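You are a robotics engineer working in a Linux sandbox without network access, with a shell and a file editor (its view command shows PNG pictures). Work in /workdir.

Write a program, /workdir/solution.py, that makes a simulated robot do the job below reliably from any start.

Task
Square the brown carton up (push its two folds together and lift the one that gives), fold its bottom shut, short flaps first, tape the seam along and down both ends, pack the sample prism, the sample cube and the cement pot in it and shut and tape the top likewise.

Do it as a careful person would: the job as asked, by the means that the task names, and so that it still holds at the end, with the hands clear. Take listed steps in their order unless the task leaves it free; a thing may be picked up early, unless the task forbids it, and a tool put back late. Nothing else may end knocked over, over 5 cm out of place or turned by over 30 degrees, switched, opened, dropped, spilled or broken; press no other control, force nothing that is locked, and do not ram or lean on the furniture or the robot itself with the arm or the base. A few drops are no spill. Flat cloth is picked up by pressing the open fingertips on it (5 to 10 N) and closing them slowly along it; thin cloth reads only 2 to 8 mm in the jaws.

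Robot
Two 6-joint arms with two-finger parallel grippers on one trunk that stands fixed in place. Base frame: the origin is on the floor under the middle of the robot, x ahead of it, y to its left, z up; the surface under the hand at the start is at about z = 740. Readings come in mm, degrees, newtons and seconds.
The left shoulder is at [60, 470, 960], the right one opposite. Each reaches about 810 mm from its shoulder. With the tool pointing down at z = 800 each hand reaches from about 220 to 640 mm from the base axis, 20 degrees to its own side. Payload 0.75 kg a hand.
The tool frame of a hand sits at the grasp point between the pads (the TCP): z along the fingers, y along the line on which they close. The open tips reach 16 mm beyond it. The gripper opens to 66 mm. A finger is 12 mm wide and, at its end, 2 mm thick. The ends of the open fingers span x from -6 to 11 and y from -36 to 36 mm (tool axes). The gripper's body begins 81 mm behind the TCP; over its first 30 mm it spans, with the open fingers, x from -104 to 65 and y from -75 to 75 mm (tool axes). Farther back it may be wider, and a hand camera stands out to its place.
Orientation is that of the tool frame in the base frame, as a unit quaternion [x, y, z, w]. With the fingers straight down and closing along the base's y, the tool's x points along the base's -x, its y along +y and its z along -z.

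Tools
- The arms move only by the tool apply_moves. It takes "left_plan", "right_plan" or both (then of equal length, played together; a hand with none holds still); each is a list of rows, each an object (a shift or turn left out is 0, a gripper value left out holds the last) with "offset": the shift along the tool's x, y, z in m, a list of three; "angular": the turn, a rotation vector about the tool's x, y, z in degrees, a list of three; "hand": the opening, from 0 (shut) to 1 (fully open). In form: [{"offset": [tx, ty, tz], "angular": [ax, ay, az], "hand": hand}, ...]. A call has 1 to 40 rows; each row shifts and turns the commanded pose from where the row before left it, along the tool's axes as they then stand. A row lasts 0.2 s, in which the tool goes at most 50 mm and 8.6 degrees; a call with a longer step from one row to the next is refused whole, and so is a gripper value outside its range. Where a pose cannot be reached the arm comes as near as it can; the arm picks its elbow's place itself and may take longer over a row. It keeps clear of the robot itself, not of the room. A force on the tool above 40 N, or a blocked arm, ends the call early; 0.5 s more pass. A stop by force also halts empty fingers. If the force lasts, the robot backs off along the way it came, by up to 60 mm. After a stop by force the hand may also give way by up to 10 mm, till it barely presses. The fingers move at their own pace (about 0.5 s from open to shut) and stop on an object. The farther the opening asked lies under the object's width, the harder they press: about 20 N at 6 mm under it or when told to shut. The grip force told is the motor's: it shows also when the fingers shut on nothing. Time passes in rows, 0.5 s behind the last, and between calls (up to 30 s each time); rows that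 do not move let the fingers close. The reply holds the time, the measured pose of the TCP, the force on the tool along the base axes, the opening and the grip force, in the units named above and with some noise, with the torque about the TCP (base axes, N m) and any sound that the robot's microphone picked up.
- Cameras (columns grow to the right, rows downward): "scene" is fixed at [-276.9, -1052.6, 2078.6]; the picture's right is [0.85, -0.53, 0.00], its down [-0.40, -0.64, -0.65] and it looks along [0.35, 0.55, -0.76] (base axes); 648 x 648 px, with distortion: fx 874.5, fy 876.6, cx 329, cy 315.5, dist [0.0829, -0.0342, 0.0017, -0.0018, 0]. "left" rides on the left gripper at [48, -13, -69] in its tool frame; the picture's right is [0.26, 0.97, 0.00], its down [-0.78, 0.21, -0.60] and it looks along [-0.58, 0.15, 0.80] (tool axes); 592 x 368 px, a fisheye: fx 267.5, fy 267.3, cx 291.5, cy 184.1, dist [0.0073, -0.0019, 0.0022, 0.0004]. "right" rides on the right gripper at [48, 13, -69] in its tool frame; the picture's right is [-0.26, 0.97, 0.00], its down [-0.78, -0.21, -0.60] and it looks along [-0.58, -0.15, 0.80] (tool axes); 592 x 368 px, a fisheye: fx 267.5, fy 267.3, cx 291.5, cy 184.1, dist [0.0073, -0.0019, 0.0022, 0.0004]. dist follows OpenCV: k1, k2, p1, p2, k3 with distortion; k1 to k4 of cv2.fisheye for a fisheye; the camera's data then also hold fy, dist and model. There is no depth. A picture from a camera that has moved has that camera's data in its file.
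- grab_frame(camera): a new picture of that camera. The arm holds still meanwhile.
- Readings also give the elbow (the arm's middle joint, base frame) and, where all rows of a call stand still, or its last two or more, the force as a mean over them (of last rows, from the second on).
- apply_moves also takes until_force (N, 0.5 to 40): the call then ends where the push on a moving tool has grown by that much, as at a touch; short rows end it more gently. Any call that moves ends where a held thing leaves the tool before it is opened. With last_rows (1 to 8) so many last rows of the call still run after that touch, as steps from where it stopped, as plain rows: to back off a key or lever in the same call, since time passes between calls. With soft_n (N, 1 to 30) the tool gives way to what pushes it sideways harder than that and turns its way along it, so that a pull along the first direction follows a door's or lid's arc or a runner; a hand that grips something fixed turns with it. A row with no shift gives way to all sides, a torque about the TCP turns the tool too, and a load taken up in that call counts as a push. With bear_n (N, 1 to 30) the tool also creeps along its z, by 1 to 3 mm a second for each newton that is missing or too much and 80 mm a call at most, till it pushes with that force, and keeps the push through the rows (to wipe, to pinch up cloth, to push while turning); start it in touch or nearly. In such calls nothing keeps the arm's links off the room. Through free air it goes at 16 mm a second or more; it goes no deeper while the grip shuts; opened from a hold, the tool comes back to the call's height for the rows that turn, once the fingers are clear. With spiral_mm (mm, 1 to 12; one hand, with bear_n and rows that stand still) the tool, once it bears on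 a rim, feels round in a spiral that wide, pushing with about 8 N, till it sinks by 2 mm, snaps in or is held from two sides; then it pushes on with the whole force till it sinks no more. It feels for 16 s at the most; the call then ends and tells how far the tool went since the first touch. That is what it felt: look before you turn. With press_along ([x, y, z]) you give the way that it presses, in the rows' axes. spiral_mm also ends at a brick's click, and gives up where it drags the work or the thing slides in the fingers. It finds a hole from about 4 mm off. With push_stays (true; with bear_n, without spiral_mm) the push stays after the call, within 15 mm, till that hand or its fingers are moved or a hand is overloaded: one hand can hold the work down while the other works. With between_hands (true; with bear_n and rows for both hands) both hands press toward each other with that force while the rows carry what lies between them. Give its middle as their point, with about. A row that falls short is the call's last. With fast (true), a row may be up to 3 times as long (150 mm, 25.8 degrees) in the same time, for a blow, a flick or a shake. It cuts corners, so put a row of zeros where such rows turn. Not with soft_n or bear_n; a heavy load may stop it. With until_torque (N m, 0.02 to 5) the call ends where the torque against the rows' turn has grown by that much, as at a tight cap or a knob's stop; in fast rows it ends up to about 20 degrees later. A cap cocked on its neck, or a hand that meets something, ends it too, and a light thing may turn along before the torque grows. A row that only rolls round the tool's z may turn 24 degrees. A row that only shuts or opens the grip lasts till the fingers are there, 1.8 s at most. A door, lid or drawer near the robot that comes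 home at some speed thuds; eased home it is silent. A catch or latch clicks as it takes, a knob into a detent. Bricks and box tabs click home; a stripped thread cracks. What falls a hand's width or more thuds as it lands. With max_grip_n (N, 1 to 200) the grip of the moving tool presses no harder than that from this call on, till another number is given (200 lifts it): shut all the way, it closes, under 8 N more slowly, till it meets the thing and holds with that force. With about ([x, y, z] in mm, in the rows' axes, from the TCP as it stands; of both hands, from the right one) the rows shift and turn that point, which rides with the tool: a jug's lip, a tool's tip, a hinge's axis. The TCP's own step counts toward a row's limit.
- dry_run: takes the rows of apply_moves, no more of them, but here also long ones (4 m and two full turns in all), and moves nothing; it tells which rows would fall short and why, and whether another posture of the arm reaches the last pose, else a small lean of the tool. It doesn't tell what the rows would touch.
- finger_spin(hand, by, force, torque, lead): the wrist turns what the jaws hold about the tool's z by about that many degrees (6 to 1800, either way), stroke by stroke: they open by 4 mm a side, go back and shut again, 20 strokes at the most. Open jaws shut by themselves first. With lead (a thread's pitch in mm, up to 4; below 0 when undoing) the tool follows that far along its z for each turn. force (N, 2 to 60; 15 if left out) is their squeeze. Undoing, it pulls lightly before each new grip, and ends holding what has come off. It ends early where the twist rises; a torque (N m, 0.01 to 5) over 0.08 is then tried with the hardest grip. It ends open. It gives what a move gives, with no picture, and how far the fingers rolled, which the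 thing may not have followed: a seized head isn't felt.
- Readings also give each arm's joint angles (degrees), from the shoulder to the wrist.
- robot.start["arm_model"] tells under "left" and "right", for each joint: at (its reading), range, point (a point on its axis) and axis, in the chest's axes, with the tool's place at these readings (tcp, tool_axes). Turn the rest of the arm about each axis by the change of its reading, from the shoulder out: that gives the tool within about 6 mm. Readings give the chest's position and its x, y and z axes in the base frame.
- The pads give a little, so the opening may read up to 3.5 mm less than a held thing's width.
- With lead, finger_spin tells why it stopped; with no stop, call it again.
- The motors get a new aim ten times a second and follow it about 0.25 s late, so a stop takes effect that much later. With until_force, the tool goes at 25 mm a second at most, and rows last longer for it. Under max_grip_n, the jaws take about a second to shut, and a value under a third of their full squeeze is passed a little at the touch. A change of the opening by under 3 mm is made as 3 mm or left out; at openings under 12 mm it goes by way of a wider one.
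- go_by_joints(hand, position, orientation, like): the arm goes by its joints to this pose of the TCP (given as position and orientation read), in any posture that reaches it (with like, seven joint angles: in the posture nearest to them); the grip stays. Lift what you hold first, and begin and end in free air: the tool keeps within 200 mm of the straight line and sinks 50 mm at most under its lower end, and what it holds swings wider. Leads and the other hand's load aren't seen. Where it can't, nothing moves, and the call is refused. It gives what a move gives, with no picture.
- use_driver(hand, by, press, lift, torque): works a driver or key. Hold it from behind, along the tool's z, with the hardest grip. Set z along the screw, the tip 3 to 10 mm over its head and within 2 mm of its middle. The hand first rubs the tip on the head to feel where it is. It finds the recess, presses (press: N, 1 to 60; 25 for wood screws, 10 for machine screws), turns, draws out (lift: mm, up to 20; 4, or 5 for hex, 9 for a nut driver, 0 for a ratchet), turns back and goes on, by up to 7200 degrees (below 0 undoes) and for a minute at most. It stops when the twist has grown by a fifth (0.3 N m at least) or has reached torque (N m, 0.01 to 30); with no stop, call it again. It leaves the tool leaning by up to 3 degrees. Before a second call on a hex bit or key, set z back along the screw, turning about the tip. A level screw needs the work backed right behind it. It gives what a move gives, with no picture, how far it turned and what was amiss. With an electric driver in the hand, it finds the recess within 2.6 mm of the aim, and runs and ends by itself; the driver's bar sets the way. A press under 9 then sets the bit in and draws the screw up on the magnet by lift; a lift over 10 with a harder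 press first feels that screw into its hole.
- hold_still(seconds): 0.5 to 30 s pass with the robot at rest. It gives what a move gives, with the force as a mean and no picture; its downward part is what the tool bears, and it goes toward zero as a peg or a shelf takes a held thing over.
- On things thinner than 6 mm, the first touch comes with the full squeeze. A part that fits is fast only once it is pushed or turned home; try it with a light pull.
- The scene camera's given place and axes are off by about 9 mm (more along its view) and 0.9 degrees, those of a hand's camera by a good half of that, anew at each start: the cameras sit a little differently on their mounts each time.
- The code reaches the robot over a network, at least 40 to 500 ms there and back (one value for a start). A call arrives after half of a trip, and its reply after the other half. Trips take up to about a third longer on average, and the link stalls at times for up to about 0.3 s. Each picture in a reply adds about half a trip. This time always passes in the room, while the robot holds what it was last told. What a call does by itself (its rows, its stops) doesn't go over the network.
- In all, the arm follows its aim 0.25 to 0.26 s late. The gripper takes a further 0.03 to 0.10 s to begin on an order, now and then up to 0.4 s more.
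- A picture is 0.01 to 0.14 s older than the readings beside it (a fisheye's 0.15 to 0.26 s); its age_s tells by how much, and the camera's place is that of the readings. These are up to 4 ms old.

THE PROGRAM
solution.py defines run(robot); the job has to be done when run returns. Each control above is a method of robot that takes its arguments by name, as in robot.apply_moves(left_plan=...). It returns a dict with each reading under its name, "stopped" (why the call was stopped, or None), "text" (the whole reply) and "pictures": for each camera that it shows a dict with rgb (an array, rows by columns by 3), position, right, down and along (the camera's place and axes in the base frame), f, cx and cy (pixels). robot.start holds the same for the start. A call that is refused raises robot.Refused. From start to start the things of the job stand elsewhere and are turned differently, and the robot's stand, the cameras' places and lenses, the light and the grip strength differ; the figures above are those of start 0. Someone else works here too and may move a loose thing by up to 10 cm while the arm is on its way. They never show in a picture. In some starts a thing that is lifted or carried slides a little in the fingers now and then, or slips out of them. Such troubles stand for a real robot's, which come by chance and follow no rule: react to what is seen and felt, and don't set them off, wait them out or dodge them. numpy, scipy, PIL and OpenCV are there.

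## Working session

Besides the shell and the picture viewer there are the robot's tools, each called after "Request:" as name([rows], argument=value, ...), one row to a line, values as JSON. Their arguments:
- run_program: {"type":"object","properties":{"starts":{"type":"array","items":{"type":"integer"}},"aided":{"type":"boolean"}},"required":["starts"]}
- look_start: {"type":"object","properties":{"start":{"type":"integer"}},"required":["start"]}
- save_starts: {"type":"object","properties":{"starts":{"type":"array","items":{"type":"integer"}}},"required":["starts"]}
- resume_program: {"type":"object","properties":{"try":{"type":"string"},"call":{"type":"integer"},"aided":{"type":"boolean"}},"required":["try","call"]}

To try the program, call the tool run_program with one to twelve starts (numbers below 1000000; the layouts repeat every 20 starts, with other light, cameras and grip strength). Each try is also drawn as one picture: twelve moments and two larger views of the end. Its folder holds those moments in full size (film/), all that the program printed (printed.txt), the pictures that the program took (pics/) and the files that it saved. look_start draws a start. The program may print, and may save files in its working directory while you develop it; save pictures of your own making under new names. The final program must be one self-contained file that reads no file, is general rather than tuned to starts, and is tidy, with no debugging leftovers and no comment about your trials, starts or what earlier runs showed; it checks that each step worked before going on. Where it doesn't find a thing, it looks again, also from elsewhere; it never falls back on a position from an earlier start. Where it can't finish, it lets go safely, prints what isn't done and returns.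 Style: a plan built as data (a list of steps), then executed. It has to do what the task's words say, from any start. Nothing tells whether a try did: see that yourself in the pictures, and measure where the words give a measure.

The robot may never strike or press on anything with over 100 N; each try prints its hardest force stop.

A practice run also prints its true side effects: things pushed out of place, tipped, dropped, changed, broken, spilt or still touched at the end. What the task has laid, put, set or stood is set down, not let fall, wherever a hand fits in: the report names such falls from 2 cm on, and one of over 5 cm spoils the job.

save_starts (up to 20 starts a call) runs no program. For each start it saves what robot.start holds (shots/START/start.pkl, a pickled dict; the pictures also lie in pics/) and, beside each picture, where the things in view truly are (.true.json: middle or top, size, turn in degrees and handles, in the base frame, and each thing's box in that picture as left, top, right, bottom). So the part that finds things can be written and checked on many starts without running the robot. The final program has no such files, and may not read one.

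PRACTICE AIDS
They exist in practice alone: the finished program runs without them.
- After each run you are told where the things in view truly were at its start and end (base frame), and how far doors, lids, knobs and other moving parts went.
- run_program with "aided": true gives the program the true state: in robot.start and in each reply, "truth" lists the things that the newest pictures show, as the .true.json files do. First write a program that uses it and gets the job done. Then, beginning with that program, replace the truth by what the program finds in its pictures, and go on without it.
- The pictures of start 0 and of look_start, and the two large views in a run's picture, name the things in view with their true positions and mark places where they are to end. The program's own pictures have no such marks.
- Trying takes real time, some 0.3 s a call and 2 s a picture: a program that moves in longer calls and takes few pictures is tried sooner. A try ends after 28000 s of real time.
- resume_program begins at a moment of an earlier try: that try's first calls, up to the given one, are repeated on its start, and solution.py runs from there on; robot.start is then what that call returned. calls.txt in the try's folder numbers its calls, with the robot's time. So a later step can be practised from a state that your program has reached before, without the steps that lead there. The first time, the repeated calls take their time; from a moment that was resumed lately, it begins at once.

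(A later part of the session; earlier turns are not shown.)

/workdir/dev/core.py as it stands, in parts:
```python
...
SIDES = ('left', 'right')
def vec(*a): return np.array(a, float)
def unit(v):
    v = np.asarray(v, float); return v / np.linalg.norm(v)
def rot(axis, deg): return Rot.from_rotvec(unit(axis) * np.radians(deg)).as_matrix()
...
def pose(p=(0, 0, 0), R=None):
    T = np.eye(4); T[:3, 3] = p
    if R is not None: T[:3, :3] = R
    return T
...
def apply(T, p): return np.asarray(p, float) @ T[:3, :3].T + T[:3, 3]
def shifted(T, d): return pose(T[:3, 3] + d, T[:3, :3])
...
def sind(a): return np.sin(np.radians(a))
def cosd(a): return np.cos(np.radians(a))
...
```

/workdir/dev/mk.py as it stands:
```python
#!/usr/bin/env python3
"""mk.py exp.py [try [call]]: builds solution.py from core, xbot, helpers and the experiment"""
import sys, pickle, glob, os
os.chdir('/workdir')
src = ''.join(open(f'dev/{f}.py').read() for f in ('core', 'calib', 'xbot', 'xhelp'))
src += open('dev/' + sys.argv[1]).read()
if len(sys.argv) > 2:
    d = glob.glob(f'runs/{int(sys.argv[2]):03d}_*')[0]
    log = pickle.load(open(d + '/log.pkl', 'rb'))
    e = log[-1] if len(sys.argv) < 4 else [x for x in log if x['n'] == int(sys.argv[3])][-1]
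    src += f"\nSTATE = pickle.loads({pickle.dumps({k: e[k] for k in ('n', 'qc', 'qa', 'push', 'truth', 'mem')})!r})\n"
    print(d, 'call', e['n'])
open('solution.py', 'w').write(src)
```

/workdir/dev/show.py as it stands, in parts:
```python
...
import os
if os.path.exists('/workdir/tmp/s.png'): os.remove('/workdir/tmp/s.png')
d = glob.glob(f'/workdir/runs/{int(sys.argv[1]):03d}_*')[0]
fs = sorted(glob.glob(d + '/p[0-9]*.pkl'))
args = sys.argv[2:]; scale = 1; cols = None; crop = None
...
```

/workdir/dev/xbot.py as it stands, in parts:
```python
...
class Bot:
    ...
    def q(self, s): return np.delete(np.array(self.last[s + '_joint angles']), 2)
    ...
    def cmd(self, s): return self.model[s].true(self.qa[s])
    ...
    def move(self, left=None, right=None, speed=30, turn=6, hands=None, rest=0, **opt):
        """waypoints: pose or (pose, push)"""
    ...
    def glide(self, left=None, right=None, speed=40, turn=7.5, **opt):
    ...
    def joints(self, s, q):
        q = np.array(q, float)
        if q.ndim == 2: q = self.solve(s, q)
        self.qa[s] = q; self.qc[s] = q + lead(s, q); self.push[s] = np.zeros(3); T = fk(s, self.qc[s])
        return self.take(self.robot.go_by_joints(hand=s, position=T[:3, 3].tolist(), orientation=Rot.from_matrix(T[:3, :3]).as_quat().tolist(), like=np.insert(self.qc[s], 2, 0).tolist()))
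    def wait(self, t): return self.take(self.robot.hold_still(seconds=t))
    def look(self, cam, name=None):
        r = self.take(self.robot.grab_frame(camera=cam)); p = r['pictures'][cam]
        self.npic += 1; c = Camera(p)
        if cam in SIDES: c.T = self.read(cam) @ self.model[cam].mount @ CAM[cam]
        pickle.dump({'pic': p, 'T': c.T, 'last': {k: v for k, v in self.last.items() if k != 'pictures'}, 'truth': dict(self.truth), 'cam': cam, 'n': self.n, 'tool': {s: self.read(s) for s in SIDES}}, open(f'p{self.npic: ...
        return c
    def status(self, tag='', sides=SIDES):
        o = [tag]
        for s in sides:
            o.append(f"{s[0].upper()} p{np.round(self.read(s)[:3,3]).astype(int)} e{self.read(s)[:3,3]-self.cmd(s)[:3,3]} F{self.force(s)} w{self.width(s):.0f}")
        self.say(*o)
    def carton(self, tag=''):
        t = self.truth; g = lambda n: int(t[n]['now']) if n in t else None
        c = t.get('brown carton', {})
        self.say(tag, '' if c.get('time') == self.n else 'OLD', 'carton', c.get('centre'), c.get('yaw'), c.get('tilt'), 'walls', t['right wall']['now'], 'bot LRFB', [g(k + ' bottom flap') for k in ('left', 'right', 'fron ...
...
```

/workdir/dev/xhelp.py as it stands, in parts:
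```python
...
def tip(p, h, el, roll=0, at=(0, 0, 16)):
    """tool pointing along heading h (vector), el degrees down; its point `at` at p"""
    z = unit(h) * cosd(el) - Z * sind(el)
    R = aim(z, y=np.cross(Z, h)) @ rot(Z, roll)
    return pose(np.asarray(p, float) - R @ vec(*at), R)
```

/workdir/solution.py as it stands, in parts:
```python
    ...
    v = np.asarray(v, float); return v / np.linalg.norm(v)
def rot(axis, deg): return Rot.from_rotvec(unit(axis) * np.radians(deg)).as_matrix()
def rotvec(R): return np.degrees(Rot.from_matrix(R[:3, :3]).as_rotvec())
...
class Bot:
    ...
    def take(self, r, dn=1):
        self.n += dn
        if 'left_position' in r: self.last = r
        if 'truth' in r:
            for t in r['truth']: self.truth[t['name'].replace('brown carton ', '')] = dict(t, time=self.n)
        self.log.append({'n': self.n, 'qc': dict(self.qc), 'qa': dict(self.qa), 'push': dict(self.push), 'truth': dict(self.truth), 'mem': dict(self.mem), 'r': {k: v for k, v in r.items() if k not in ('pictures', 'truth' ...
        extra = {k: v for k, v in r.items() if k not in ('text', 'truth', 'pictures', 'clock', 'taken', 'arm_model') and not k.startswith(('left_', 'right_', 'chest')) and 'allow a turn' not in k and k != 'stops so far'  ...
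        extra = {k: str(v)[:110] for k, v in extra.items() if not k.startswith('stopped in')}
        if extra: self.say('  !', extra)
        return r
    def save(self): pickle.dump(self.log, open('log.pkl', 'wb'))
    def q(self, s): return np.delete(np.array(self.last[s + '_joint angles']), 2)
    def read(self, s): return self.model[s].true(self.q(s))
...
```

View /workdir/runs/011_start14/pics/000_scene.png

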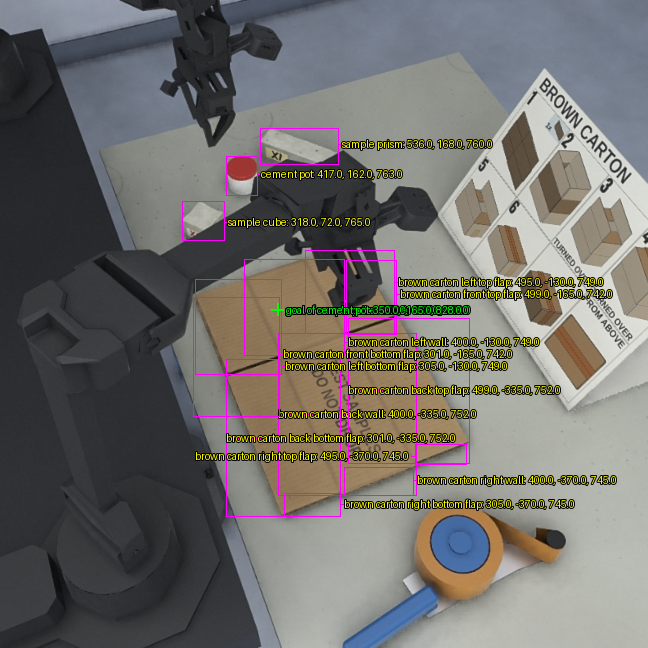

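View /workdir/runs/010_start14/film.png

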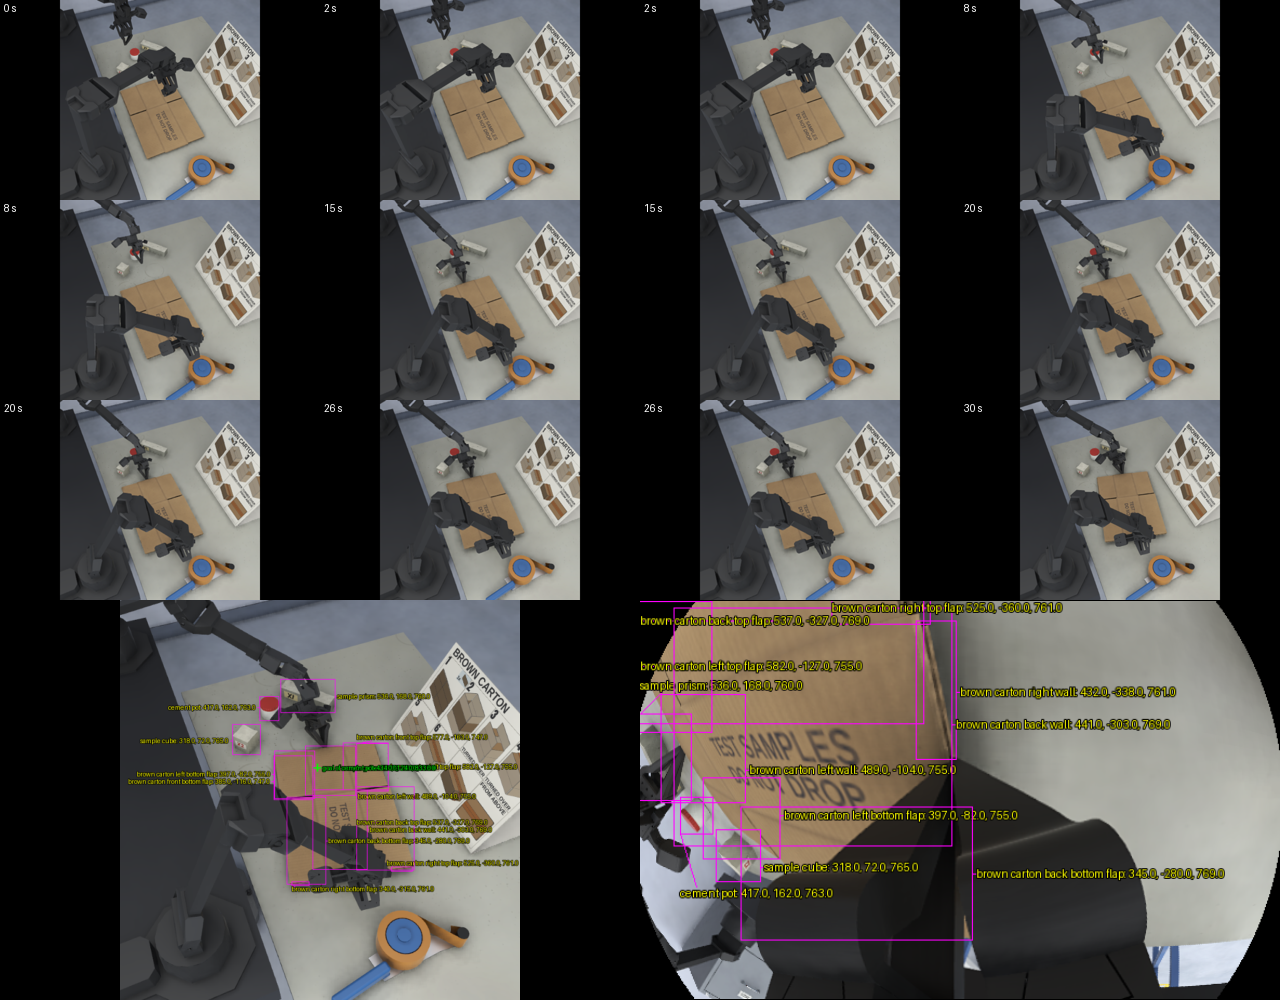

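```bash
cd /workdir; cat > dev/x7.py <<'E'
START = 14
def main(b):
    g = b.truth['brown carton']; C = pose((*g['centre'][:2], 740), rot(Z, g['yaw'])); u = C[:3, 0]
    P = lambda a, z, v=0: apply(C, (a, v, z))
    for s in SIDES: b.joints(s, b.q(s) + vec(0, -5, 0, 0, 0, 0))
    b.look('scene')
    L = lambda a, z, el=50: tip(P(a, z), u, el, roll=90, at=(2.5, 0, 16)); R = lambda a, z, el=68: tip(P(a, z), -u, el, roll=-90, at=(2.5, 0, 16))
    b.glide(left=L(-150, 120), right=R(320, 120), hands={'left': 0, 'right': 0})
    b.move(left=L(-150, 15), right=R(320, 20), rest=2); b.status('above')
    b.move(left=L(-140, 2), right=R(310, 9), rest=2); b.status('down')
    b.move(left=(L(-122, 1), 2*u), right=(R(292, 9.5), -2*u), rest=2, speed=8); b.status('touch')
    b.move(left=(L(-122, 0), 2*u-8*Z), rest=2, speed=8); b.status('anchor')
    for th, f in ((2, 15), (5, 15), (10, 14), (15, 12), (20, 10), (30, 8), (40, 6), (50, 5), (60, 5), (70, 4), (80, 4), (90, 4), (100, 4)):
        c = vec(122 + 170*cosd(th), 3.8 + 170*sind(th)); d = unit(c - (-120, 4)); F = f * (d[0]*u + d[1]*Z)
        b.move(left=(L(-122, 0), f*d[0]*u - 8*Z), right=(R(*c, 68 - th*0.3), -F), rest=2, speed=8); b.status(f'th{th} f{f}'); b.carton()
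        if th in (30, 90): b.look('right'); b.look('left'); b.look('scene')
    b.move(right=shifted(b.cmd('right'), 100*u), speed=10); b.carton('released')
    b.wait(3); b.carton('later'); b.look('scene')
E
python3 dev/mk.py x7.py
```

```text
(no output)
```

Request:
run_program(starts=[14], aided=true)

```text
start 14: the program ran to its end; ended at 9 s after 4 calls; force stops 0; side effects: none; picture: runs/012_start14/film.png
truly, at the start (base frame, mm): brown carton middle [400.0, -165.0, 742.0], turned -90.0 degrees; sample prism middle [536.0, 168.0, 760.0], turned -50.0 degrees; brown carton inside top [350.0, -165.0, 828.0], turned -90.0 degrees; sample cube middle [318.0, 72.0, 765.0], turned -53.0 degrees; cement pot middle [417.0, 162.0, 763.0], turned 175.0 degrees; brown carton back wall middle [400.0, -335.0, 752.0], turned to 178.0 degrees (shut 90.0, open 0.0); brown carton right wall middle [400.0, -370.0, 745.0], turned to 2.0 degrees (shut 90.0, open 0.0); brown carton back top flap middle [499.0, -335.0, 752.0], turned to 0.0 degrees (shut 90.0, open 0.0); brown carton back bottom flap middle [301.0, -335.0, 752.0], turned to 0.0 degrees (shut 90.0, open 0.0); brown carton right top flap middle [495.0, -370.0, 745.0], turned to -0.0 degrees (shut 90.0, open 0.0); brown carton right bottom flap middle [305.0, -370.0, 745.0], turned to -0.0 degrees (shut 90.0, open 0.0); brown carton left wall middle [400.0, -130.0, 749.0], turned to 2.0 degrees (shut 90.0, open 0.0); brown carton front top flap middle [499.0, -165.0, 742.0], turned to 0.0 degrees (shut 90.0, open 0.0); brown carton front bottom flap middle [301.0, -165.0, 742.0], turned to 0.0 degrees (shut 90.0, open 0.0); brown carton left top flap middle [495.0, -130.0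, 749.0], turned to 0.0 degrees (shut 90.0, open 0.0); brown carton left bottom flap middle [305.0, -130.0, 749.0], turned to 0.0 degrees (shut 90.0, open 0.0)
truly, at the end (base frame, mm): brown carton middle [400.0, -165.0, 742.0], turned -90.0 degrees; sample prism middle [536.0, 168.0, 760.0], turned -50.0 degrees; brown carton inside top [350.0, -165.0, 828.0], turned -90.0 degrees; sample cube middle [318.0, 72.0, 765.0], turned -53.0 degrees; cement pot middle [417.0, 162.0, 763.0], turned 175.0 degrees; blue tape gun middle [414.0, -606.0, 769.0], turned 10.0 degrees; brown carton right wall middle [400.0, -370.0, 745.0], turned to 2.0 degrees (shut 90.0, open 0.0); brown carton left wall middle [400.0, -130.0, 749.0], turned to 2.0 degrees (shut 90.0, open 0.0); brown carton back wall middle [400.0, -335.0, 752.0], turned to 178.0 degrees (shut 90.0, open 0.0); brown carton left bottom flap middle [305.0, -130.0, 749.0], turned to 0.0 degrees (shut 90.0, open 0.0); brown carton right top flap middle [495.0, -370.0, 745.0], turned to -0.0 degrees (shut 90.0, open 0.0); brown carton right bottom flap middle [305.0, -370.0, 745.0], turned to -0.0 degrees (shut 90.0, open 0.0); brown carton left top flap middle [495.0, -130.0, 749.0], turned to 0.0 degrees (shut 90.0, open 0.0); brown carton back top flap middle [499.0, -335.0, 752.0], turned to 0.0 degrees (shut 90.0, open 0.0); brown carton back bottom flap middle [301.0, -335.0, 752.0], turned to 0.0 degrees (shut 90.0, open 0.0); brown carton front bottom flap middle [301.0, -165.0, 742.0], turned to 0.0 degrees (shut 90.0, open 0.0)
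truly, parts that move: brown carton back wall turns from 90 (shut) to 0 (open) degrees: 178 at the start, 178 to 178 on the way, 178 at the end; brown carton right wall turns from 90 (shut) to 0 (open) degrees: 2 at the start, 2 to 2 on the way, 2 at the end; brown carton back top flap turns from 90 (shut) to 0 (open) degrees: 0 at the start, 0 to 0 on the way, 0 at the end; brown carton back bottom flap turns from 90 (shut) to 0 (open) degrees: 0 at the start, 0 to 0 on the way, 0 at the end; brown carton right top flap turns from 90 (shut) to 0 (open) degrees: -0 at the start, -0 to -0 on the way, -0 at the end; brown carton right bottom flap turns from 90 (shut) to 0 (open) degrees: -0 at the start, -0 to -0 on the way, -0 at the end; brown carton left wall turns from 90 (shut) to 0 (open) degrees: 2 at the start, 2 to 2 on the way, 2 at the end; brown carton front top flap turns from 90 (shut) to 0 (open) degrees: 0 at the start, 0 to 0 on the way, 0 at the end
    b.move(left=L(-150, 15), right=R(320, 20), rest=2); b.status('above')
    ~~~~~~^^^^^^^^^^^^^^^^^^^^^^^^^^^^^^^^^^^^^^^^^^^^
  File "solution.py", line 215, in move
    q = self.solve(s, blend(cur[s][0], nx[s][0], t), Q[s][-1])
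  File "solution.py", line 168, in solve
    if q is None or margin(q) < 0.5: raise RuntimeError(f'{s} cannot reach {T[:3,3]} z {T[:3,2]} q {q}')
                                     ^^^^^^^^^^^^^^^^^^^^^^^^^^^^^^^^^^^^^^^^^^^^^^^^^^^^^^^^^^^^^^^^^^^
RuntimeError: left cannot reach [397.5  -4.7 793.5] z [ 0.  -0.6 -0.8] q [  47.4   43.8   85.4   51.3   32.  -177.8]
```

```bash
cd /workdir; cat $(ls -d runs/* | tail -1)/log.txt
```

```text
[4] Traceback (most recent call last):
  File "solution.py", line 254, in run
    try: main(b)
         ~~~~^^^
  File "solution.py", line 274, in main
    b.move(left=L(-150, 15), right=R(320, 20), rest=2); b.status('above')
    ~~~~~~^^^^^^^^^^^^^^^^^^^^^^^^^^^^^^^^^^^^^^^^^^^^
  File "solution.py", line 215, in move
    q = self.solve(s, blend(cur[s][0], nx[s][0], t), Q[s][-1])
  File "solution.py", line 168, in solve
    if q is None or margin(q) < 0.5: raise RuntimeError(f'{s} cannot reach {T[:3,3]} z {T[:3,2]} q {q}')
                                     ^^^^^^^^^^^^^^^^^^^^^^^^^^^^^^^^^^^^^^^^^^^^^^^^^^^^^^^^^^^^^^^^^^^
RuntimeError: left cannot reach [397.5  -4.7 793.5] z [ 0.  -0.6 -0.8] q [  47.4   43.8   85.4   51.3   32.  -177.8]
```

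```bash
cd /workdir; cat > dev/dry.py <<'E'
#!/usr/bin/env python3
"""dry.py: runs solution.py on a fake robot that follows its commands (checks reach)"""
import sys, os, pickle, glob, numpy as np
os.chdir('/workdir/tmp')
G = {}; exec(open('../solution.py').read(), G)
S = G['START']; st = pickle.load(open(f'../shots/{S}/start.pkl', 'rb'))
tr = pickle.load(open(f'../dev/truth{S}.pkl', 'rb'))
class Fake:
    class Refused(Exception): pass
    def __init__(self):
        self.start = dict(st)
        self.q = {s: np.delete(np.array(st[s + '_joint angles']), 2) for s in G['SIDES']}
        if 'STATE' in G: self.q = dict(G['STATE']['qa']); self.start = self.reply()
        else: self.start['truth'] = tr
        self.T = {s: G['fk'](s, G['STATE']['qc'][s] if 'STATE' in G else self.q[s] + G['lead'](s, self.q[s])) for s in self.q}
    def reply(self):
        r = {k: v for k, v in st.items() if k not in ('pictures', 'truth')}; r['stopped'] = None
        for s, q in self.q.items():
            r[s + '_joint angles'] = np.insert(q, 2, 0).tolist(); r[s + '_position'] = G['fk'](s, q)[:3, 3].tolist()
        return r
    def apply_moves(self, left_plan=None, right_plan=None, **o):
        for s, p in (('left', left_plan), ('right', right_plan)):
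            for row in p or []:
                d = np.array(row.get('offset', (0, 0, 0))) * 1000; a = np.array(row.get('angular', (0, 0, 0)), float)
                assert np.linalg.norm(d) <= 50 and np.linalg.norm(a) <= 8.6, f'step {d} {a}'
                self.T[s] = self.T[s] @ G['pose'](d, G['from_rotvec'](a))
                q = G['Model'](s).joints(self.T[s], self.q[s]); assert q is not None, 'reach'
                self.q[s] = q - G['lead'](s, q)
        return self.reply()
    def go_by_joints(self, hand, position, orientation, like):
        q = np.delete(np.array(like), 2); self.T[hand] = G['fk'](hand, q); self.q[hand] = q - G['lead'](hand, q); return self.reply()
    def hold_still(self, seconds): return self.reply()
    def grab_frame(self, camera): return {'pictures': {camera: st['pictures'][camera]}}
G['run'](Fake())
for f in glob.glob('p[0-9]*.pkl'): os.remove(f)
E
python3 - <<'E'
import pickle
l=pickle.load(open('/workdir/runs/012_start14/log.pkl','rb'))
t=l[-1]['truth']; print(list(t)); print(t['blue tape gun'])
pickle.dump(list(t.values()),open('/workdir/dev/truth14.pkl','wb'))
E
cat > dev/go <<'E'
#!/bin/bash
cd /workdir; python3 dev/mk.py "$@" && python3 dev/dry.py
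E
cat > dev/lg <<'E'
#!/bin/bash
cd /workdir; cat $(ls -d runs/* | tail -1)/log.txt
E
chmod +x dev/go dev/lg
sed -i 's/u, el, roll=90/u, el, roll=-90/' dev/x7.py; dev/go x7.py
```

```text
['brown carton', 'sample prism', 'inside', 'sample cube', 'cement pot', 'back wall', 'right wall', 'back top flap', 'back bottom flap', 'right top flap', 'right bottom flap', 'left wall', 'front top flap', 'front bottom flap', 'left top flap', 'left bottom flap', 'blue tape gun']
{'name': 'blue tape gun', 'centre': [414.0, -606.0, 769.0], 'size': [307.0, 125.0, 58.0], 'yaw': 10.0, 'tilt': 0, 'foot_top_z': [740.0, 798.0], 'handles': [[325.0, -639.0, 769.0]], 'time': 4}
```

Request:
run_program(starts=[14], aided=true)

```text
start 14: the program ran to its end; ended at 44 s after 30 calls; force stops 0; side effects: sp carton back is still touched; picture: runs/013_start14/film.png
truly, at the start (base frame, mm): brown carton middle [400.0, -165.0, 742.0], turned -90.0 degrees; sample prism middle [536.0, 168.0, 760.0], turned -50.0 degrees; brown carton inside top [350.0, -165.0, 828.0], turned -90.0 degrees; sample cube middle [318.0, 72.0, 765.0], turned -53.0 degrees; cement pot middle [417.0, 162.0, 763.0], turned 175.0 degrees; brown carton back wall middle [400.0, -335.0, 752.0], turned to 178.0 degrees (shut 90.0, open 0.0); brown carton right wall middle [400.0, -370.0, 745.0], turned to 2.0 degrees (shut 90.0, open 0.0); brown carton back top flap middle [499.0, -335.0, 752.0], turned to 0.0 degrees (shut 90.0, open 0.0); brown carton back bottom flap middle [301.0, -335.0, 752.0], turned to 0.0 degrees (shut 90.0, open 0.0); brown carton right top flap middle [495.0, -370.0, 745.0], turned to -0.0 degrees (shut 90.0, open 0.0); brown carton right bottom flap middle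 [305.0, -370.0, 745.0], turned to -0.0 degrees (shut 90.0, open 0.0); brown carton left wall middle [400.0, -130.0, 749.0], turned to 2.0 degrees (shut 90.0, open 0.0); brown carton front top flap middle [499.0, -165.0, 742.0], turned to 0.0 degrees (shut 90.0, open 0.0); brown carton front bottom flap middle [301.0, -165.0, 742.0], turned to 0.0 degrees (shut 90.0, open 0.0); brown carton left top flap middle [495.0, -130.0, 749.0], turned to 0.0 degrees (shut 90.0, open 0.0); brown carton left bottom flap middle [305.0, -130.0, 749.0], turned to 0.0 degrees (shut 90.0, open 0.0)
truly, at the end (base frame, mm): brown carton middle [401.0, -196.0, 742.0], turned -90.0 degrees; sample prism middle [536.0, 168.0, 760.0], turned -50.0 degrees; sample cube middle [318.0, 72.0, 765.0], turned -53.0 degrees; cement pot middle [417.0, 162.0, 763.0], turned 175.0 degrees; brown carton left wall middle [402.0, -94.0, 827.0], turned to 76.5 degrees (shut 90.0, open 0.0); brown carton right wall middle [400.0, -338.0, 826.0], turned to 76.5 degrees (shut 90.0, open 0.0); brown carton left bottom flap middle [307.0, -94.0, 827.0], turned to 0.0 degrees (shut 90.0, open 0.0); brown carton back wall middle [400.0, -236.0, 911.0], turned to 103.5 degrees (shut 90.0, open 0.0); brown carton left top flap middle [497.0, -95.0, 827.0], turned to 0.0 degrees (shut 90.0, open 0.0); brown carton right bottom flap middle [305.0, -337.0, 826.0], turned to -0.0 degrees (shut 90.0, open 0.0); brown carton right top flap middle [495.0, -339.0, 826.0], turned to -0.0 degrees (shut 90.0, open 0.0); brown carton back bottom flap middle [302.0, -235.0, 911.0], turned to 0.0 degrees (shut 90.0, open 0.0); brown carton back top flap middle [499.0, -237.0, 911.0], turned to 0.0 degrees (shut 90.0,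 open 0.0); brown carton front bottom flap middle [302.0, -196.0, 742.0], turned to 0.1 degrees (shut 90.0, open 0.0); brown carton front top flap middle [500.0, -197.0, 742.0], turned to 0.1 degrees (shut 90.0, open 0.0); blue tape gun middle [414.0, -606.0, 769.0], turned 10.0 degrees
truly, parts that move: brown carton back wall turns from 90 (shut) to 0 (open) degrees: 178 at the start, 63.8 to 178 on the way, 103.5 at the end; brown carton right wall turns from 90 (shut) to 0 (open) degrees: 2 at the start, 2 to 116.2 on the way, 76.5 at the end; brown carton back top flap turns from 90 (shut) to 0 (open) degrees: 0 at the start, 0 to 0 on the way, 0 at the end; brown carton back bottom flap turns from 90 (shut) to 0 (open) degrees: 0 at the start, 0 to 0 on the way, 0 at the end; brown carton right top flap turns from 90 (shut) to 0 (open) degrees: -0 at the start, -0 to -0 on the way, -0 at the end; brown carton right bottom flap turns from 90 (shut) to 0 (open) degrees: -0 at the start, -0 to -0 on the way, -0 at the end; brown carton left wall turns from 90 (shut) to 0 (open) degrees: 2 at the start, 2 to 116.2 on the way, 76.5 at the end; brown carton front top flap turns from 90 (shut) to 0 (open) degrees: 0 at the start, 0 to 0.1 on the way, 0.1 at the end
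```

```bash
/workdir/dev/lg
```

```text
[5] above L p[402  -5 768] e[-0.1 -0.   0.3] F[-0.4  0.9  1.5] w0 R p[ 400 -491  775] e[ 2.1 -0.3  0.4] F[ 0.2 -0.4  1.3] w0
[6] down L p[400 -14 753] e[-2.2  0.9 -0.9] F[-2.9  3.4  2. ] w0 R p[ 401 -481  766] e[ 3.8 -0.4  2.1] F[ 1.1 -0.1  1.7] w0
[7] touch L p[400 -35 755] e[-2.6 -1.9  1.7] F[-4.2  6.3  4.1] w0 R p[ 398 -461  762] e[ 0.3  1.8 -2.2] F[ 2.9 -2.9 -0.3] w0
[8] anchor L p[400 -35 755] e[-2.2 -2.   3. ] F[-2.8  5.9 14.4] w0 R p[ 398 -461  762] e[ 0.5  1.6 -2.3] F[ 3.  -2.4 -0.7] w0
[9] th2 f15 L p[400 -35 754] e[-2.1 -1.9  1.9] F[-4.  21.3 15.4] w0 R p[ 398 -461  762] e[ 0.6  1.6 -2.2] F[  2.6 -17.9  -0.1] w0
[9]   carton [401.0, -164.0, 742.0] -90.0 0 walls 2.0 bot LRFB [0, 0, 0, 0] top [0, 0, 0, 0]
[10] th5 f15 L p[401 -35 755] e[-1.4 -2.2  2.4] F[-3.1 21.3 14.7] w0 R p[ 397 -462  769] e[-0.6  1.  -4.4] F[  2.  -17.8  -3. ] w0
[10]   carton [400.0, -164.0, 742.0] -90.0 0 walls 4.4 bot LRFB [0, 0, 0, 0] top [0, 0, 0, 0]
[11] th10 f14 L p[401 -35 755] e[-1.7 -2.2  2.4] F[-4.  21.9 15.8] w0 R p[ 396 -460  783] e[-1.6  0.7 -5.1] F[  1.1 -17.9  -1.6] w0
[11]   carton [400.0, -164.0, 742.0] -91.0 0 walls 9.1 bot LRFB [0, 0, 0, 0] top [0, 0, 0, 0]
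[12] th15 f12 L p[401 -35 755] e[-1.3 -2.6  3. ] F[-3.8 19.1 15.5] w0 R p[ 396 -458  798] e[-1.9  0.2 -3.9] F[  0.8 -14.9  -1.1] w0
[12]   carton [400.0, -164.0, 742.0] -91.0 0 walls 14.4 bot LRFB [0, 0, 0, 0] top [0, 0, 0, 0]
[13] th20 f10 L p[401 -36 755] e[-1.6 -2.9  2.4] F[-3.3 17.6 16. ] w0 R p[ 395 -455  811] e[-2.6 -0.9 -5.5] F[  0.2 -13.   -0.6] w0
[13]   carton [400.0, -165.0, 742.0] -91.0 0 walls 18.9 bot LRFB [0, 0, 0, 0] top [0, 0, 0, 0]
[14] th30 f8 L p[400 -35 754] e[-2.  -2.6  1.9] F[-1.8 12.5 13.8] w0 R p[ 395 -444  838] e[-2.4 -1.6 -4.3] F[ 0.  -9.1 -0.6] w0
[14]   carton [400.0, -165.0, 742.0] -91.0 0 walls 27.7 bot LRFB [0, 0, 0, 0] top [0, 0, 0, 0]
[18] th40 f6 L p[400 -35 752] e[-2.6 -2.2 -0.3] F[ 0.5  6.6 11.5] w0 R p[ 398 -429  862] e[ 0.1 -3.3 -4. ] F[ 0.1 -7.9  0.9] w0
[18]   carton [401.0, -165.0, 742.0] -90.0 0 walls 37.4 bot LRFB [0, 0, 0, 0] top [0, 0, 0, 0]
[19] th50 f5 L p[401 -35 753] e[-1.9 -2.2  0.8] F[-2.4  7.6 13.4] w0 R p[ 397 -410  883] e[-0.4 -4.3 -3.9] F[ 1.4 -7.7  2.5] w0
[19]   carton [401.0, -165.0, 742.0] -90.0 0 walls 47.1 bot LRFB [0, 0, 0, 0] top [0, 0, 0, 0]
[20] th60 f5 L p[401 -35 753] e[-1.9 -2.1  0.6] F[-1.7  6.6 13.3] w0 R p[ 397 -386  901] e[-0.9 -3.6 -1.9] F[-0.1 -6.3  4. ] w0
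[20]   carton [401.0, -165.0, 742.0] -90.0 0 walls 58.1 bot LRFB [0, 0, 0, 0] top [0, 0, 0, 0]
[21] th70 f4 L p[400 -35 752] e[-2.2 -2.1 -0.2] F[-1.8  6.7 13.3] w0 R p[ 398 -359  915] e[ 0.4 -2.8 -0.1] F[-1.7 -5.7  6.5] w0
[21]   carton [401.0, -166.0, 742.0] -90.0 0 walls 68.8 bot LRFB [0, 0, 0, 0] top [0, 0, 0, 0]
[22] th80 f4 L p[401 -35 753] e[-1.2 -2.1  0.5] F[-3.2  7.1 13.4] w0 R p[ 398 -326  925] e[0.4 1.6 2.3] F[ 1.1 -2.9  3.4] w0
[22]   carton [401.0, -166.0, 743.0] -90.0 0 walls 81.0 bot LRFB [0, 0, 0, 0] top [0, 0, 0, 0]
[23] th90 f4 L p[401 -34 752] e[-1.6 -1.8  0. ] F[-1.2  5.  11.9] w0 R p[ 398 -300  926] e[ 0.2 -1.1  2.2] F[-0.5 -3.4  1.9] w0
[23]   carton [400.0, -166.0, 743.0] -91.0 0 walls 90.2 bot LRFB [0, 0, 0, 0] top [0, 0, 0, 0]
[27] th100 f4 L p[400 -35 752] e[-2.  -1.9  0.2] F[-3.6  6.7 12.2] w0 R p[ 400 -274  922] e[ 2.4 -4.2  1.1] F[-0.2 -4.9  1.6] w0
[27]   carton [400.0, -215.0, 755.0] -91.0 1 walls 116.2 bot LRFB [0, 0, 0, 0] top [0, 0, 0, 0]
[28] released  carton [401.0, -196.0, 742.0] -90.0 0 walls 76.5 bot LRFB [0, 0, 0, 0] top [0, 0, 0, 0]
[29] later  carton [401.0, -196.0, 742.0] -90.0 0 walls 76.5 bot LRFB [0, 0, 0, 0] top [0, 0, 0, 0]
```

View /workdir/runs/013_start14/film.png

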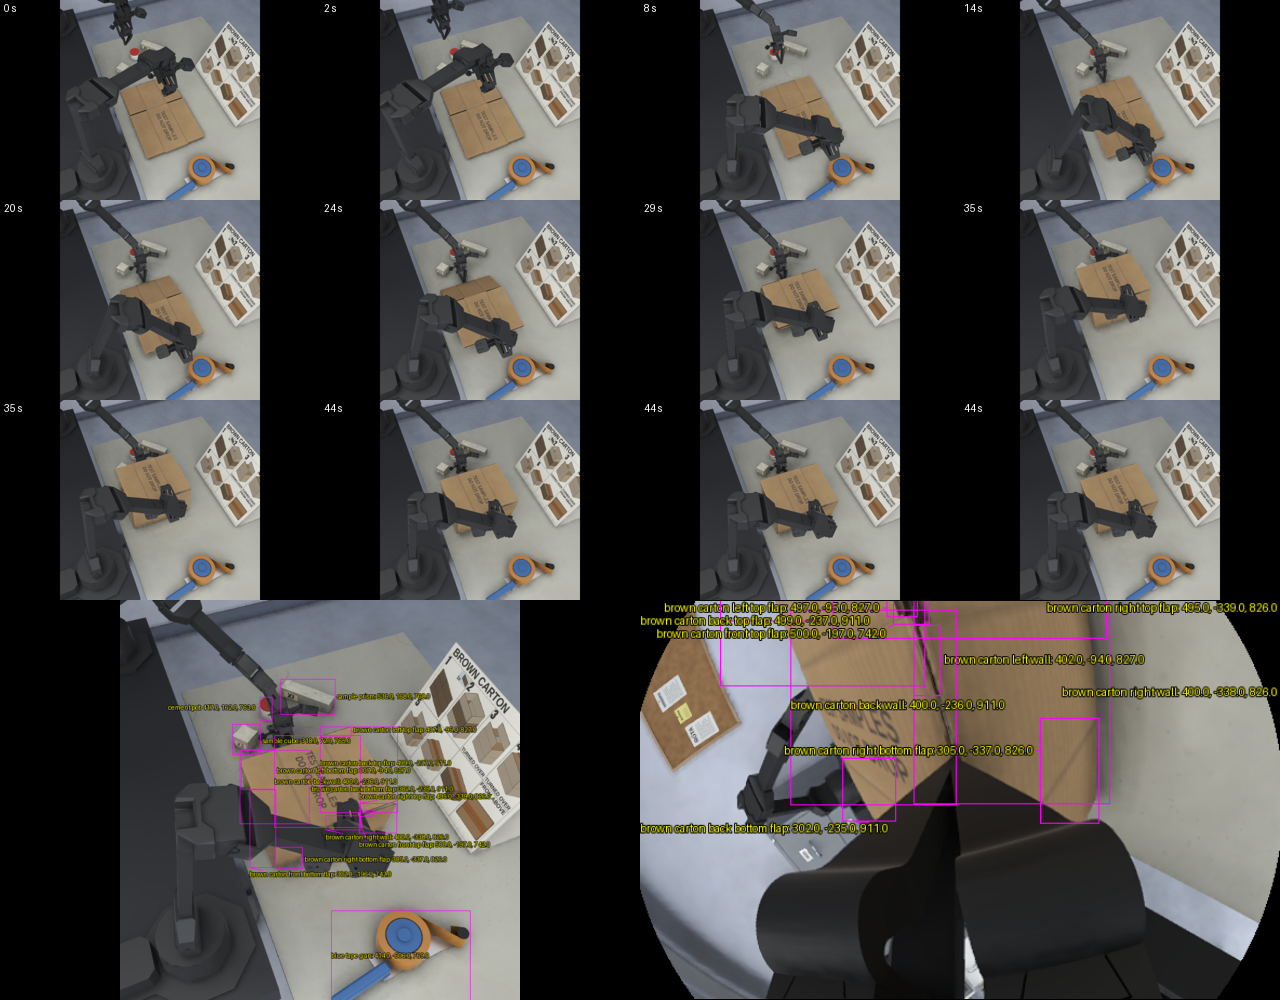

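```bash
cd /workdir; cat > dev/x8.py <<'E'
START = 14
def main(b):
    C = pose((400, -165, 740), rot(Z, -90)); u = C[:3, 0]
    P = lambda a, z, v=0: apply(C, (a, v, z))
    L = lambda a, z, el=50: tip(P(a, z), u, el, roll=-90, at=(2.5, 0, 16)); R = lambda a, z, el=68: tip(P(a, z), -u, el, roll=-90, at=(2.5, 0, 16))
    b.look('scene')
    for th in (85, 80, 70, 60, 50, 40, 30):
        c = vec(122 + 174*cosd(th), 3.8 + 174*sind(th))
        b.move(right=R(*c, 68 - th*0.3), rest=2, speed=8); b.status(f'th{th}', ['right']); b.carton()
    b.move(right=shifted(b.cmd('right'), 40*u+30*Z), speed=10); b.carton('released')
    b.wait(10); b.carton('later'); b.look('scene')
E
dev/go x8.py 13 23
```

```text
runs/013_start14 call 23
```

Request:
resume_program(try="runs/013_start14", call=23, aided=true)

```text
start 14: the program ran to its end; ended at 60 s after 11 calls; force stops 0; side effects: none; picture: runs/014_start14/film.png
truly, at the start (base frame, mm): brown carton middle [400.0, -165.0, 742.0], turned -90.0 degrees; sample prism middle [536.0, 168.0, 760.0], turned -50.0 degrees; brown carton inside top [350.0, -165.0, 828.0], turned -90.0 degrees; sample cube middle [318.0, 72.0, 765.0], turned -53.0 degrees; cement pot middle [417.0, 162.0, 763.0], turned 175.0 degrees; brown carton back wall middle [400.0, -335.0, 752.0], turned to 178.0 degrees (shut 90.0, open 0.0); brown carton right wall middle [400.0, -370.0, 745.0], turned to 2.0 degrees (shut 90.0, open 0.0); brown carton back top flap middle [499.0, -335.0, 752.0], turned to 0.0 degrees (shut 90.0, open 0.0); brown carton back bottom flap middle [301.0, -335.0, 752.0], turned to 0.0 degrees (shut 90.0, open 0.0); brown carton right top flap middle [495.0, -370.0, 745.0], turned to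 -0.0 degrees (shut 90.0, open 0.0); brown carton right bottom flap middle [305.0, -370.0, 745.0], turned to -0.0 degrees (shut 90.0, open 0.0); brown carton left wall middle [400.0, -130.0, 749.0], turned to 2.0 degrees (shut 90.0, open 0.0); brown carton front top flap middle [499.0, -165.0, 742.0], turned to 0.0 degrees (shut 90.0, open 0.0); brown carton front bottom flap middle [301.0, -165.0, 742.0], turned to 0.0 degrees (shut 90.0, open 0.0); brown carton left top flap middle [495.0, -130.0, 749.0], turned to 0.0 degrees (shut 90.0, open 0.0); brown carton left bottom flap middle [305.0, -130.0, 749.0], turned to 0.0 degrees (shut 90.0, open 0.0)
truly, at the end (base frame, mm): brown carton middle [401.0, -166.0, 742.0], turned -90.0 degrees; sample prism middle [536.0, 168.0, 760.0], turned -50.0 degrees; brown carton inside top [351.0, -165.0, 828.0], turned -90.0 degrees; sample cube middle [318.0, 72.0, 765.0], turned -53.0 degrees; cement pot middle [417.0, 162.0, 763.0], turned 175.0 degrees; brown carton left wall middle [401.0, -120.0, 786.0], turned to 28.6 degrees (shut 90.0, open 0.0); brown carton left bottom flap middle [306.0, -119.0, 786.0], turned to 0.0 degrees (shut 90.0, open 0.0); brown carton left top flap middle [496.0, -120.0, 786.0], turned to 0.0 degrees (shut 90.0, open 0.0); brown carton right wall middle [399.0, -361.0, 783.0], turned to 28.6 degrees (shut 90.0, open 0.0); blue tape gun middle [414.0, -606.0, 769.0], turned 10.0 degrees; brown carton front bottom flap middle [302.0, -165.0, 742.0], turned to 0.1 degrees (shut 90.0, open 0.0); brown carton front top flap middle [500.0, -167.0, 742.0], turned to 0.2 degrees (shut 90.0, open 0.0); brown carton back wall middle [400.0, -315.0, 827.0], turned to 151.4 degrees (shut 90.0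, open 0.0); brown carton right bottom flap middle [304.0, -361.0, 783.0], turned to -0.0 degrees (shut 90.0, open 0.0); brown carton right top flap middle [494.0, -362.0, 783.0], turned to -0.0 degrees (shut 90.0, open 0.0); brown carton back bottom flap middle [301.0, -314.0, 827.0], turned to 0.0 degrees (shut 90.0, open 0.0)
truly, parts that move: brown carton back wall turns from 90 (shut) to 0 (open) degrees: 178 at the start, 89.8 to 178 on the way, 151.4 at the end; brown carton right wall turns from 90 (shut) to 0 (open) degrees: 2 at the start, 2 to 90.2 on the way, 28.6 at the end; brown carton back top flap turns from 90 (shut) to 0 (open) degrees: 0 at the start, 0 to 0 on the way, 0 at the end; brown carton back bottom flap turns from 90 (shut) to 0 (open) degrees: 0 at the start, 0 to 0 on the way, 0 at the end; brown carton right top flap turns from 90 (shut) to 0 (open) degrees: -0 at the start, -0 to -0 on the way, -0 at the end; brown carton right bottom flap turns from 90 (shut) to 0 (open) degrees: -0 at the start, -0 to -0 on the way, -0 at the end; brown carton left wall turns from 90 (shut) to 0 (open) degrees: 2 at the start, 2 to 90.2 on the way, 28.6 at the end; brown carton front top flap turns from 90 (shut) to 0 (open) degrees: 0 at the start, 0 to 0.2 on the way, 0.2 at the end
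```

```bash
/workdir/dev/lg; cat $(ls -d /workdir/runs/* | tail -1)/calls.txt | sed -n '20,30p'
```

```text
[25] th85 R p[ 398 -314  926] e[ 0.5 -0.4 -1.8] F[-1.7 -0.7  1.2] w0
[25]   carton [400.0, -166.0, 742.0] -91.0 0 walls 85.2 bot LRFB [0, 0, 0, 0] top [0, 0, 0, 0]
[26] th80 R p[ 398 -328  924] e[ 0.3  0.3 -2. ] F[-1.2 -1.4  1.8] w0
[26]   carton [401.0, -166.0, 742.0] -91.0 0 walls 80.0 bot LRFB [0, 0, 0, 0] top [0, 0, 0, 0]
[27] th70 R p[ 397 -358  917] e[-0.2 -0.5 -2. ] F[-1.  -0.2 -1.6] w0
[27]   carton [401.0, -166.0, 742.0] -91.0 0 walls 69.5 bot LRFB [0, 0, 0, 0] top [0, 0, 0, 0]
[28] th60 R p[ 397 -383  908] e[-0.9  1.6  1.1] F[-3.1  0.9  0.3] w0
[28]   carton [401.0, -166.0, 742.0] -90.0 0 walls 28.6 bot LRFB [0, 0, 0, 0] top [0, 0, 0, 0]
[29] th50 R p[ 397 -408  893] e[-0.5  0.4  2.7] F[-1.2  0.1  1.6] w0
[29]   carton [401.0, -166.0, 742.0] -90.0 0 walls 28.6 bot LRFB [0, 0, 0, 0] top [0, 0, 0, 0]
[30] th40 R p[ 399 -428  872] e[1.5 1.1 3.2] F[-0.6 -0.1  1.3] w0
[30]   carton [401.0, -166.0, 742.0] -90.0 0 walls 28.6 bot LRFB [0, 0, 0, 0] top [0, 0, 0, 0]
[31] th30 R p[ 401 -445  849] e[3.5 0.9 4. ] F[ 0.6 -0.1  2.1] w0
[31]   carton [401.0, -166.0, 742.0] -90.0 0 walls 28.6 bot LRFB [0, 0, 0, 0] top [0, 0, 0, 0]
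[32] released  carton [401.0, -166.0, 742.0] -90.0 0 walls 28.6 bot LRFB [0, 0, 0, 0] top [0, 0, 0, 0]
[33] later  carton [401.0, -166.0, 742.0] -90.0 0 walls 28.6 bot LRFB [0, 0, 0, 0] top [0, 0, 0, 0]
20 29.4 s apply_moves
21 31.2 s apply_moves
22 33.0 s apply_moves
23 34.8 s apply_moves
24 34.9 s grab_frame
25 36.6 s apply_moves
26 38.0 s apply_moves
27 39.8 s apply_moves
28 41.6 s apply_moves
29 43.5 s apply_moves
30 45.3 s apply_moves
```

```bash
cd /workdir; cat > dev/x8.py <<'E'
START = 14
def main(b):
    C = pose((400, -165, 740), rot(Z, -90)); u = C[:3, 0]
    P = lambda a, z, v=0: apply(C, (a, v, z))
    L = lambda a, z, el=50: tip(P(a, z), u, el, roll=-90, at=(2.5, 0, 16)); R = lambda a, z, el=50: tip(P(a, z), -u, el, roll=-90, at=(2.5, 0, 16))
    b.look('scene')
    arc = lambda th, r=170: vec(122 + r*cosd(th), 3.8 + r*sind(th))
    b.move(right=(R(*arc(88)), -5*Z), rest=2, speed=8); b.carton()
    b.move(left=[L(-140, 20), L(-160, 100), L(-260, 200)], speed=20); b.carton()
    for top in (110, 130, 150):
        for th in range(top - 20, top + 1, 10):
            b.move(right=(R(*arc(th), 50), -4*Z*(th <= 100)), rest=2, speed=8); b.status(f'th{th}', ['right']); b.carton()
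        for th in range(top - 10, 79, -10):
            b.move(right=R(*arc(th, 172), 50), rest=2, speed=8); b.status(f'back th{th}', ['right']); b.carton()
            if b.truth['right wall']['now'] > th + 5: break
        b.look('scene')
        if top < 150: b.move(right=[R(*arc(t, 171), 50) for t in range(th, top, 5)], speed=8)
E
dev/go x8.py 13 23
```

```text
runs/013_start14 call 23
```

Request:
resume_program(try="runs/013_start14", call=23, aided=true)

```text
start 14: the program ran to its end; ended at 90 s after 32 calls; force stops 0; side effects: none; picture: runs/015_start14/film.png
truly, at the start (base frame, mm): brown carton middle [400.0, -165.0, 742.0], turned -90.0 degrees; sample prism middle [536.0, 168.0, 760.0], turned -50.0 degrees; brown carton inside top [350.0, -165.0, 828.0], turned -90.0 degrees; sample cube middle [318.0, 72.0, 765.0], turned -53.0 degrees; cement pot middle [417.0, 162.0, 763.0], turned 175.0 degrees; brown carton back wall middle [400.0, -335.0, 752.0], turned to 178.0 degrees (shut 90.0, open 0.0); brown carton right wall middle [400.0, -370.0, 745.0], turned to 2.0 degrees (shut 90.0, open 0.0); brown carton back top flap middle [499.0, -335.0, 752.0], turned to 0.0 degrees (shut 90.0, open 0.0); brown carton back bottom flap middle [301.0, -335.0, 752.0], turned to 0.0 degrees (shut 90.0, open 0.0); brown carton right top flap middle [495.0, -370.0, 745.0], turned to -0.0 degrees (shut 90.0, open 0.0); brown carton right bottom flap middle [305.0, -370.0, 745.0], turned to -0.0 degrees (shut 90.0, open 0.0); brown carton left wall middle [400.0, -130.0, 749.0], turned to 2.0 degrees (shut 90.0, open 0.0); brown carton front top flap middle [499.0, -165.0, 742.0], turned to 0.0 degrees (shut 90.0, open 0.0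); brown carton front bottom flap middle [301.0, -165.0, 742.0], turned to 0.0 degrees (shut 90.0, open 0.0); brown carton left top flap middle [495.0, -130.0, 749.0], turned to 0.0 degrees (shut 90.0, open 0.0); brown carton left bottom flap middle [305.0, -130.0, 749.0], turned to 0.0 degrees (shut 90.0, open 0.0)
truly, at the end (base frame, mm): brown carton middle [400.0, -59.0, 742.0], turned -87.0 degrees; sample prism middle [536.0, 168.0, 760.0], turned -50.0 degrees; brown carton inside top [350.0, -62.0, 828.0], turned -87.0 degrees; sample cube middle [318.0, 89.0, 765.0], turned -59.0 degrees; cement pot middle [417.0, 162.0, 763.0], turned 175.0 degrees; brown carton back wall middle [408.0, -209.0, 825.0], turned to 152.3 degrees (shut 90.0, open 0.0); brown carton right wall middle [411.0, -255.0, 782.0], turned to 27.7 degrees (shut 90.0, open 0.0); brown carton back bottom flap middle [309.0, -215.0, 825.0], turned to 0.0 degrees (shut 90.0, open 0.0); brown carton right bottom flap middle [316.0, -260.0, 781.0], turned to -0.0 degrees (shut 90.0, open 0.0); brown carton back top flap middle [507.0, -204.0, 825.0], turned to 0.0 degrees (shut 90.0, open 0.0); brown carton right top flap middle [506.0, -250.0, 781.0], turned to -0.0 degrees (shut 90.0, open 0.0); brown carton left wall middle [397.0, -14.0, 785.0], turned to 27.7 degrees (shut 90.0, open 0.0); brown carton left top flap middle [492.0, -8.0, 785.0], turned to 0.0 degrees (shut 90.0, open 0.0); brown carton left bottom flap middle [302.0, -20.0, 784.0], turned to 1.3 degrees (shut 90.0, open 0.0); brown carton front top flap middle [498.0, -54.0, 742.0], turned to 0.1 degrees (shut 90.0, open 0.0); brown carton front bottom flap middle [301.0, -65.0, 742.0], turned to 0.1 degrees (shut 90.0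, open 0.0)
truly, parts that move: brown carton back wall turns from 90 (shut) to 0 (open) degrees: 178 at the start, 70.6 to 178 on the way, 152.3 at the end; brown carton right wall turns from 90 (shut) to 0 (open) degrees: 2 at the start, 2 to 109.4 on the way, 27.7 at the end; brown carton back top flap turns from 90 (shut) to 0 (open) degrees: 0 at the start, 0 to 0 on the way, 0 at the end; brown carton back bottom flap turns from 90 (shut) to 0 (open) degrees: 0 at the start, 0 to 0 on the way, 0 at the end; brown carton right top flap turns from 90 (shut) to 0 (open) degrees: -0 at the start, -0 to -0 on the way, -0 at the end; brown carton right bottom flap turns from 90 (shut) to 0 (open) degrees: -0 at the start, -0 to -0 on the way, -0 at the end; brown carton left wall turns from 90 (shut) to 0 (open) degrees: 2 at the start, 2 to 109.4 on the way, 27.7 at the end; brown carton front top flap turns from 90 (shut) to 0 (open) degrees: 0 at the start, 0 to 0.1 on the way, 0.1 at the end
```

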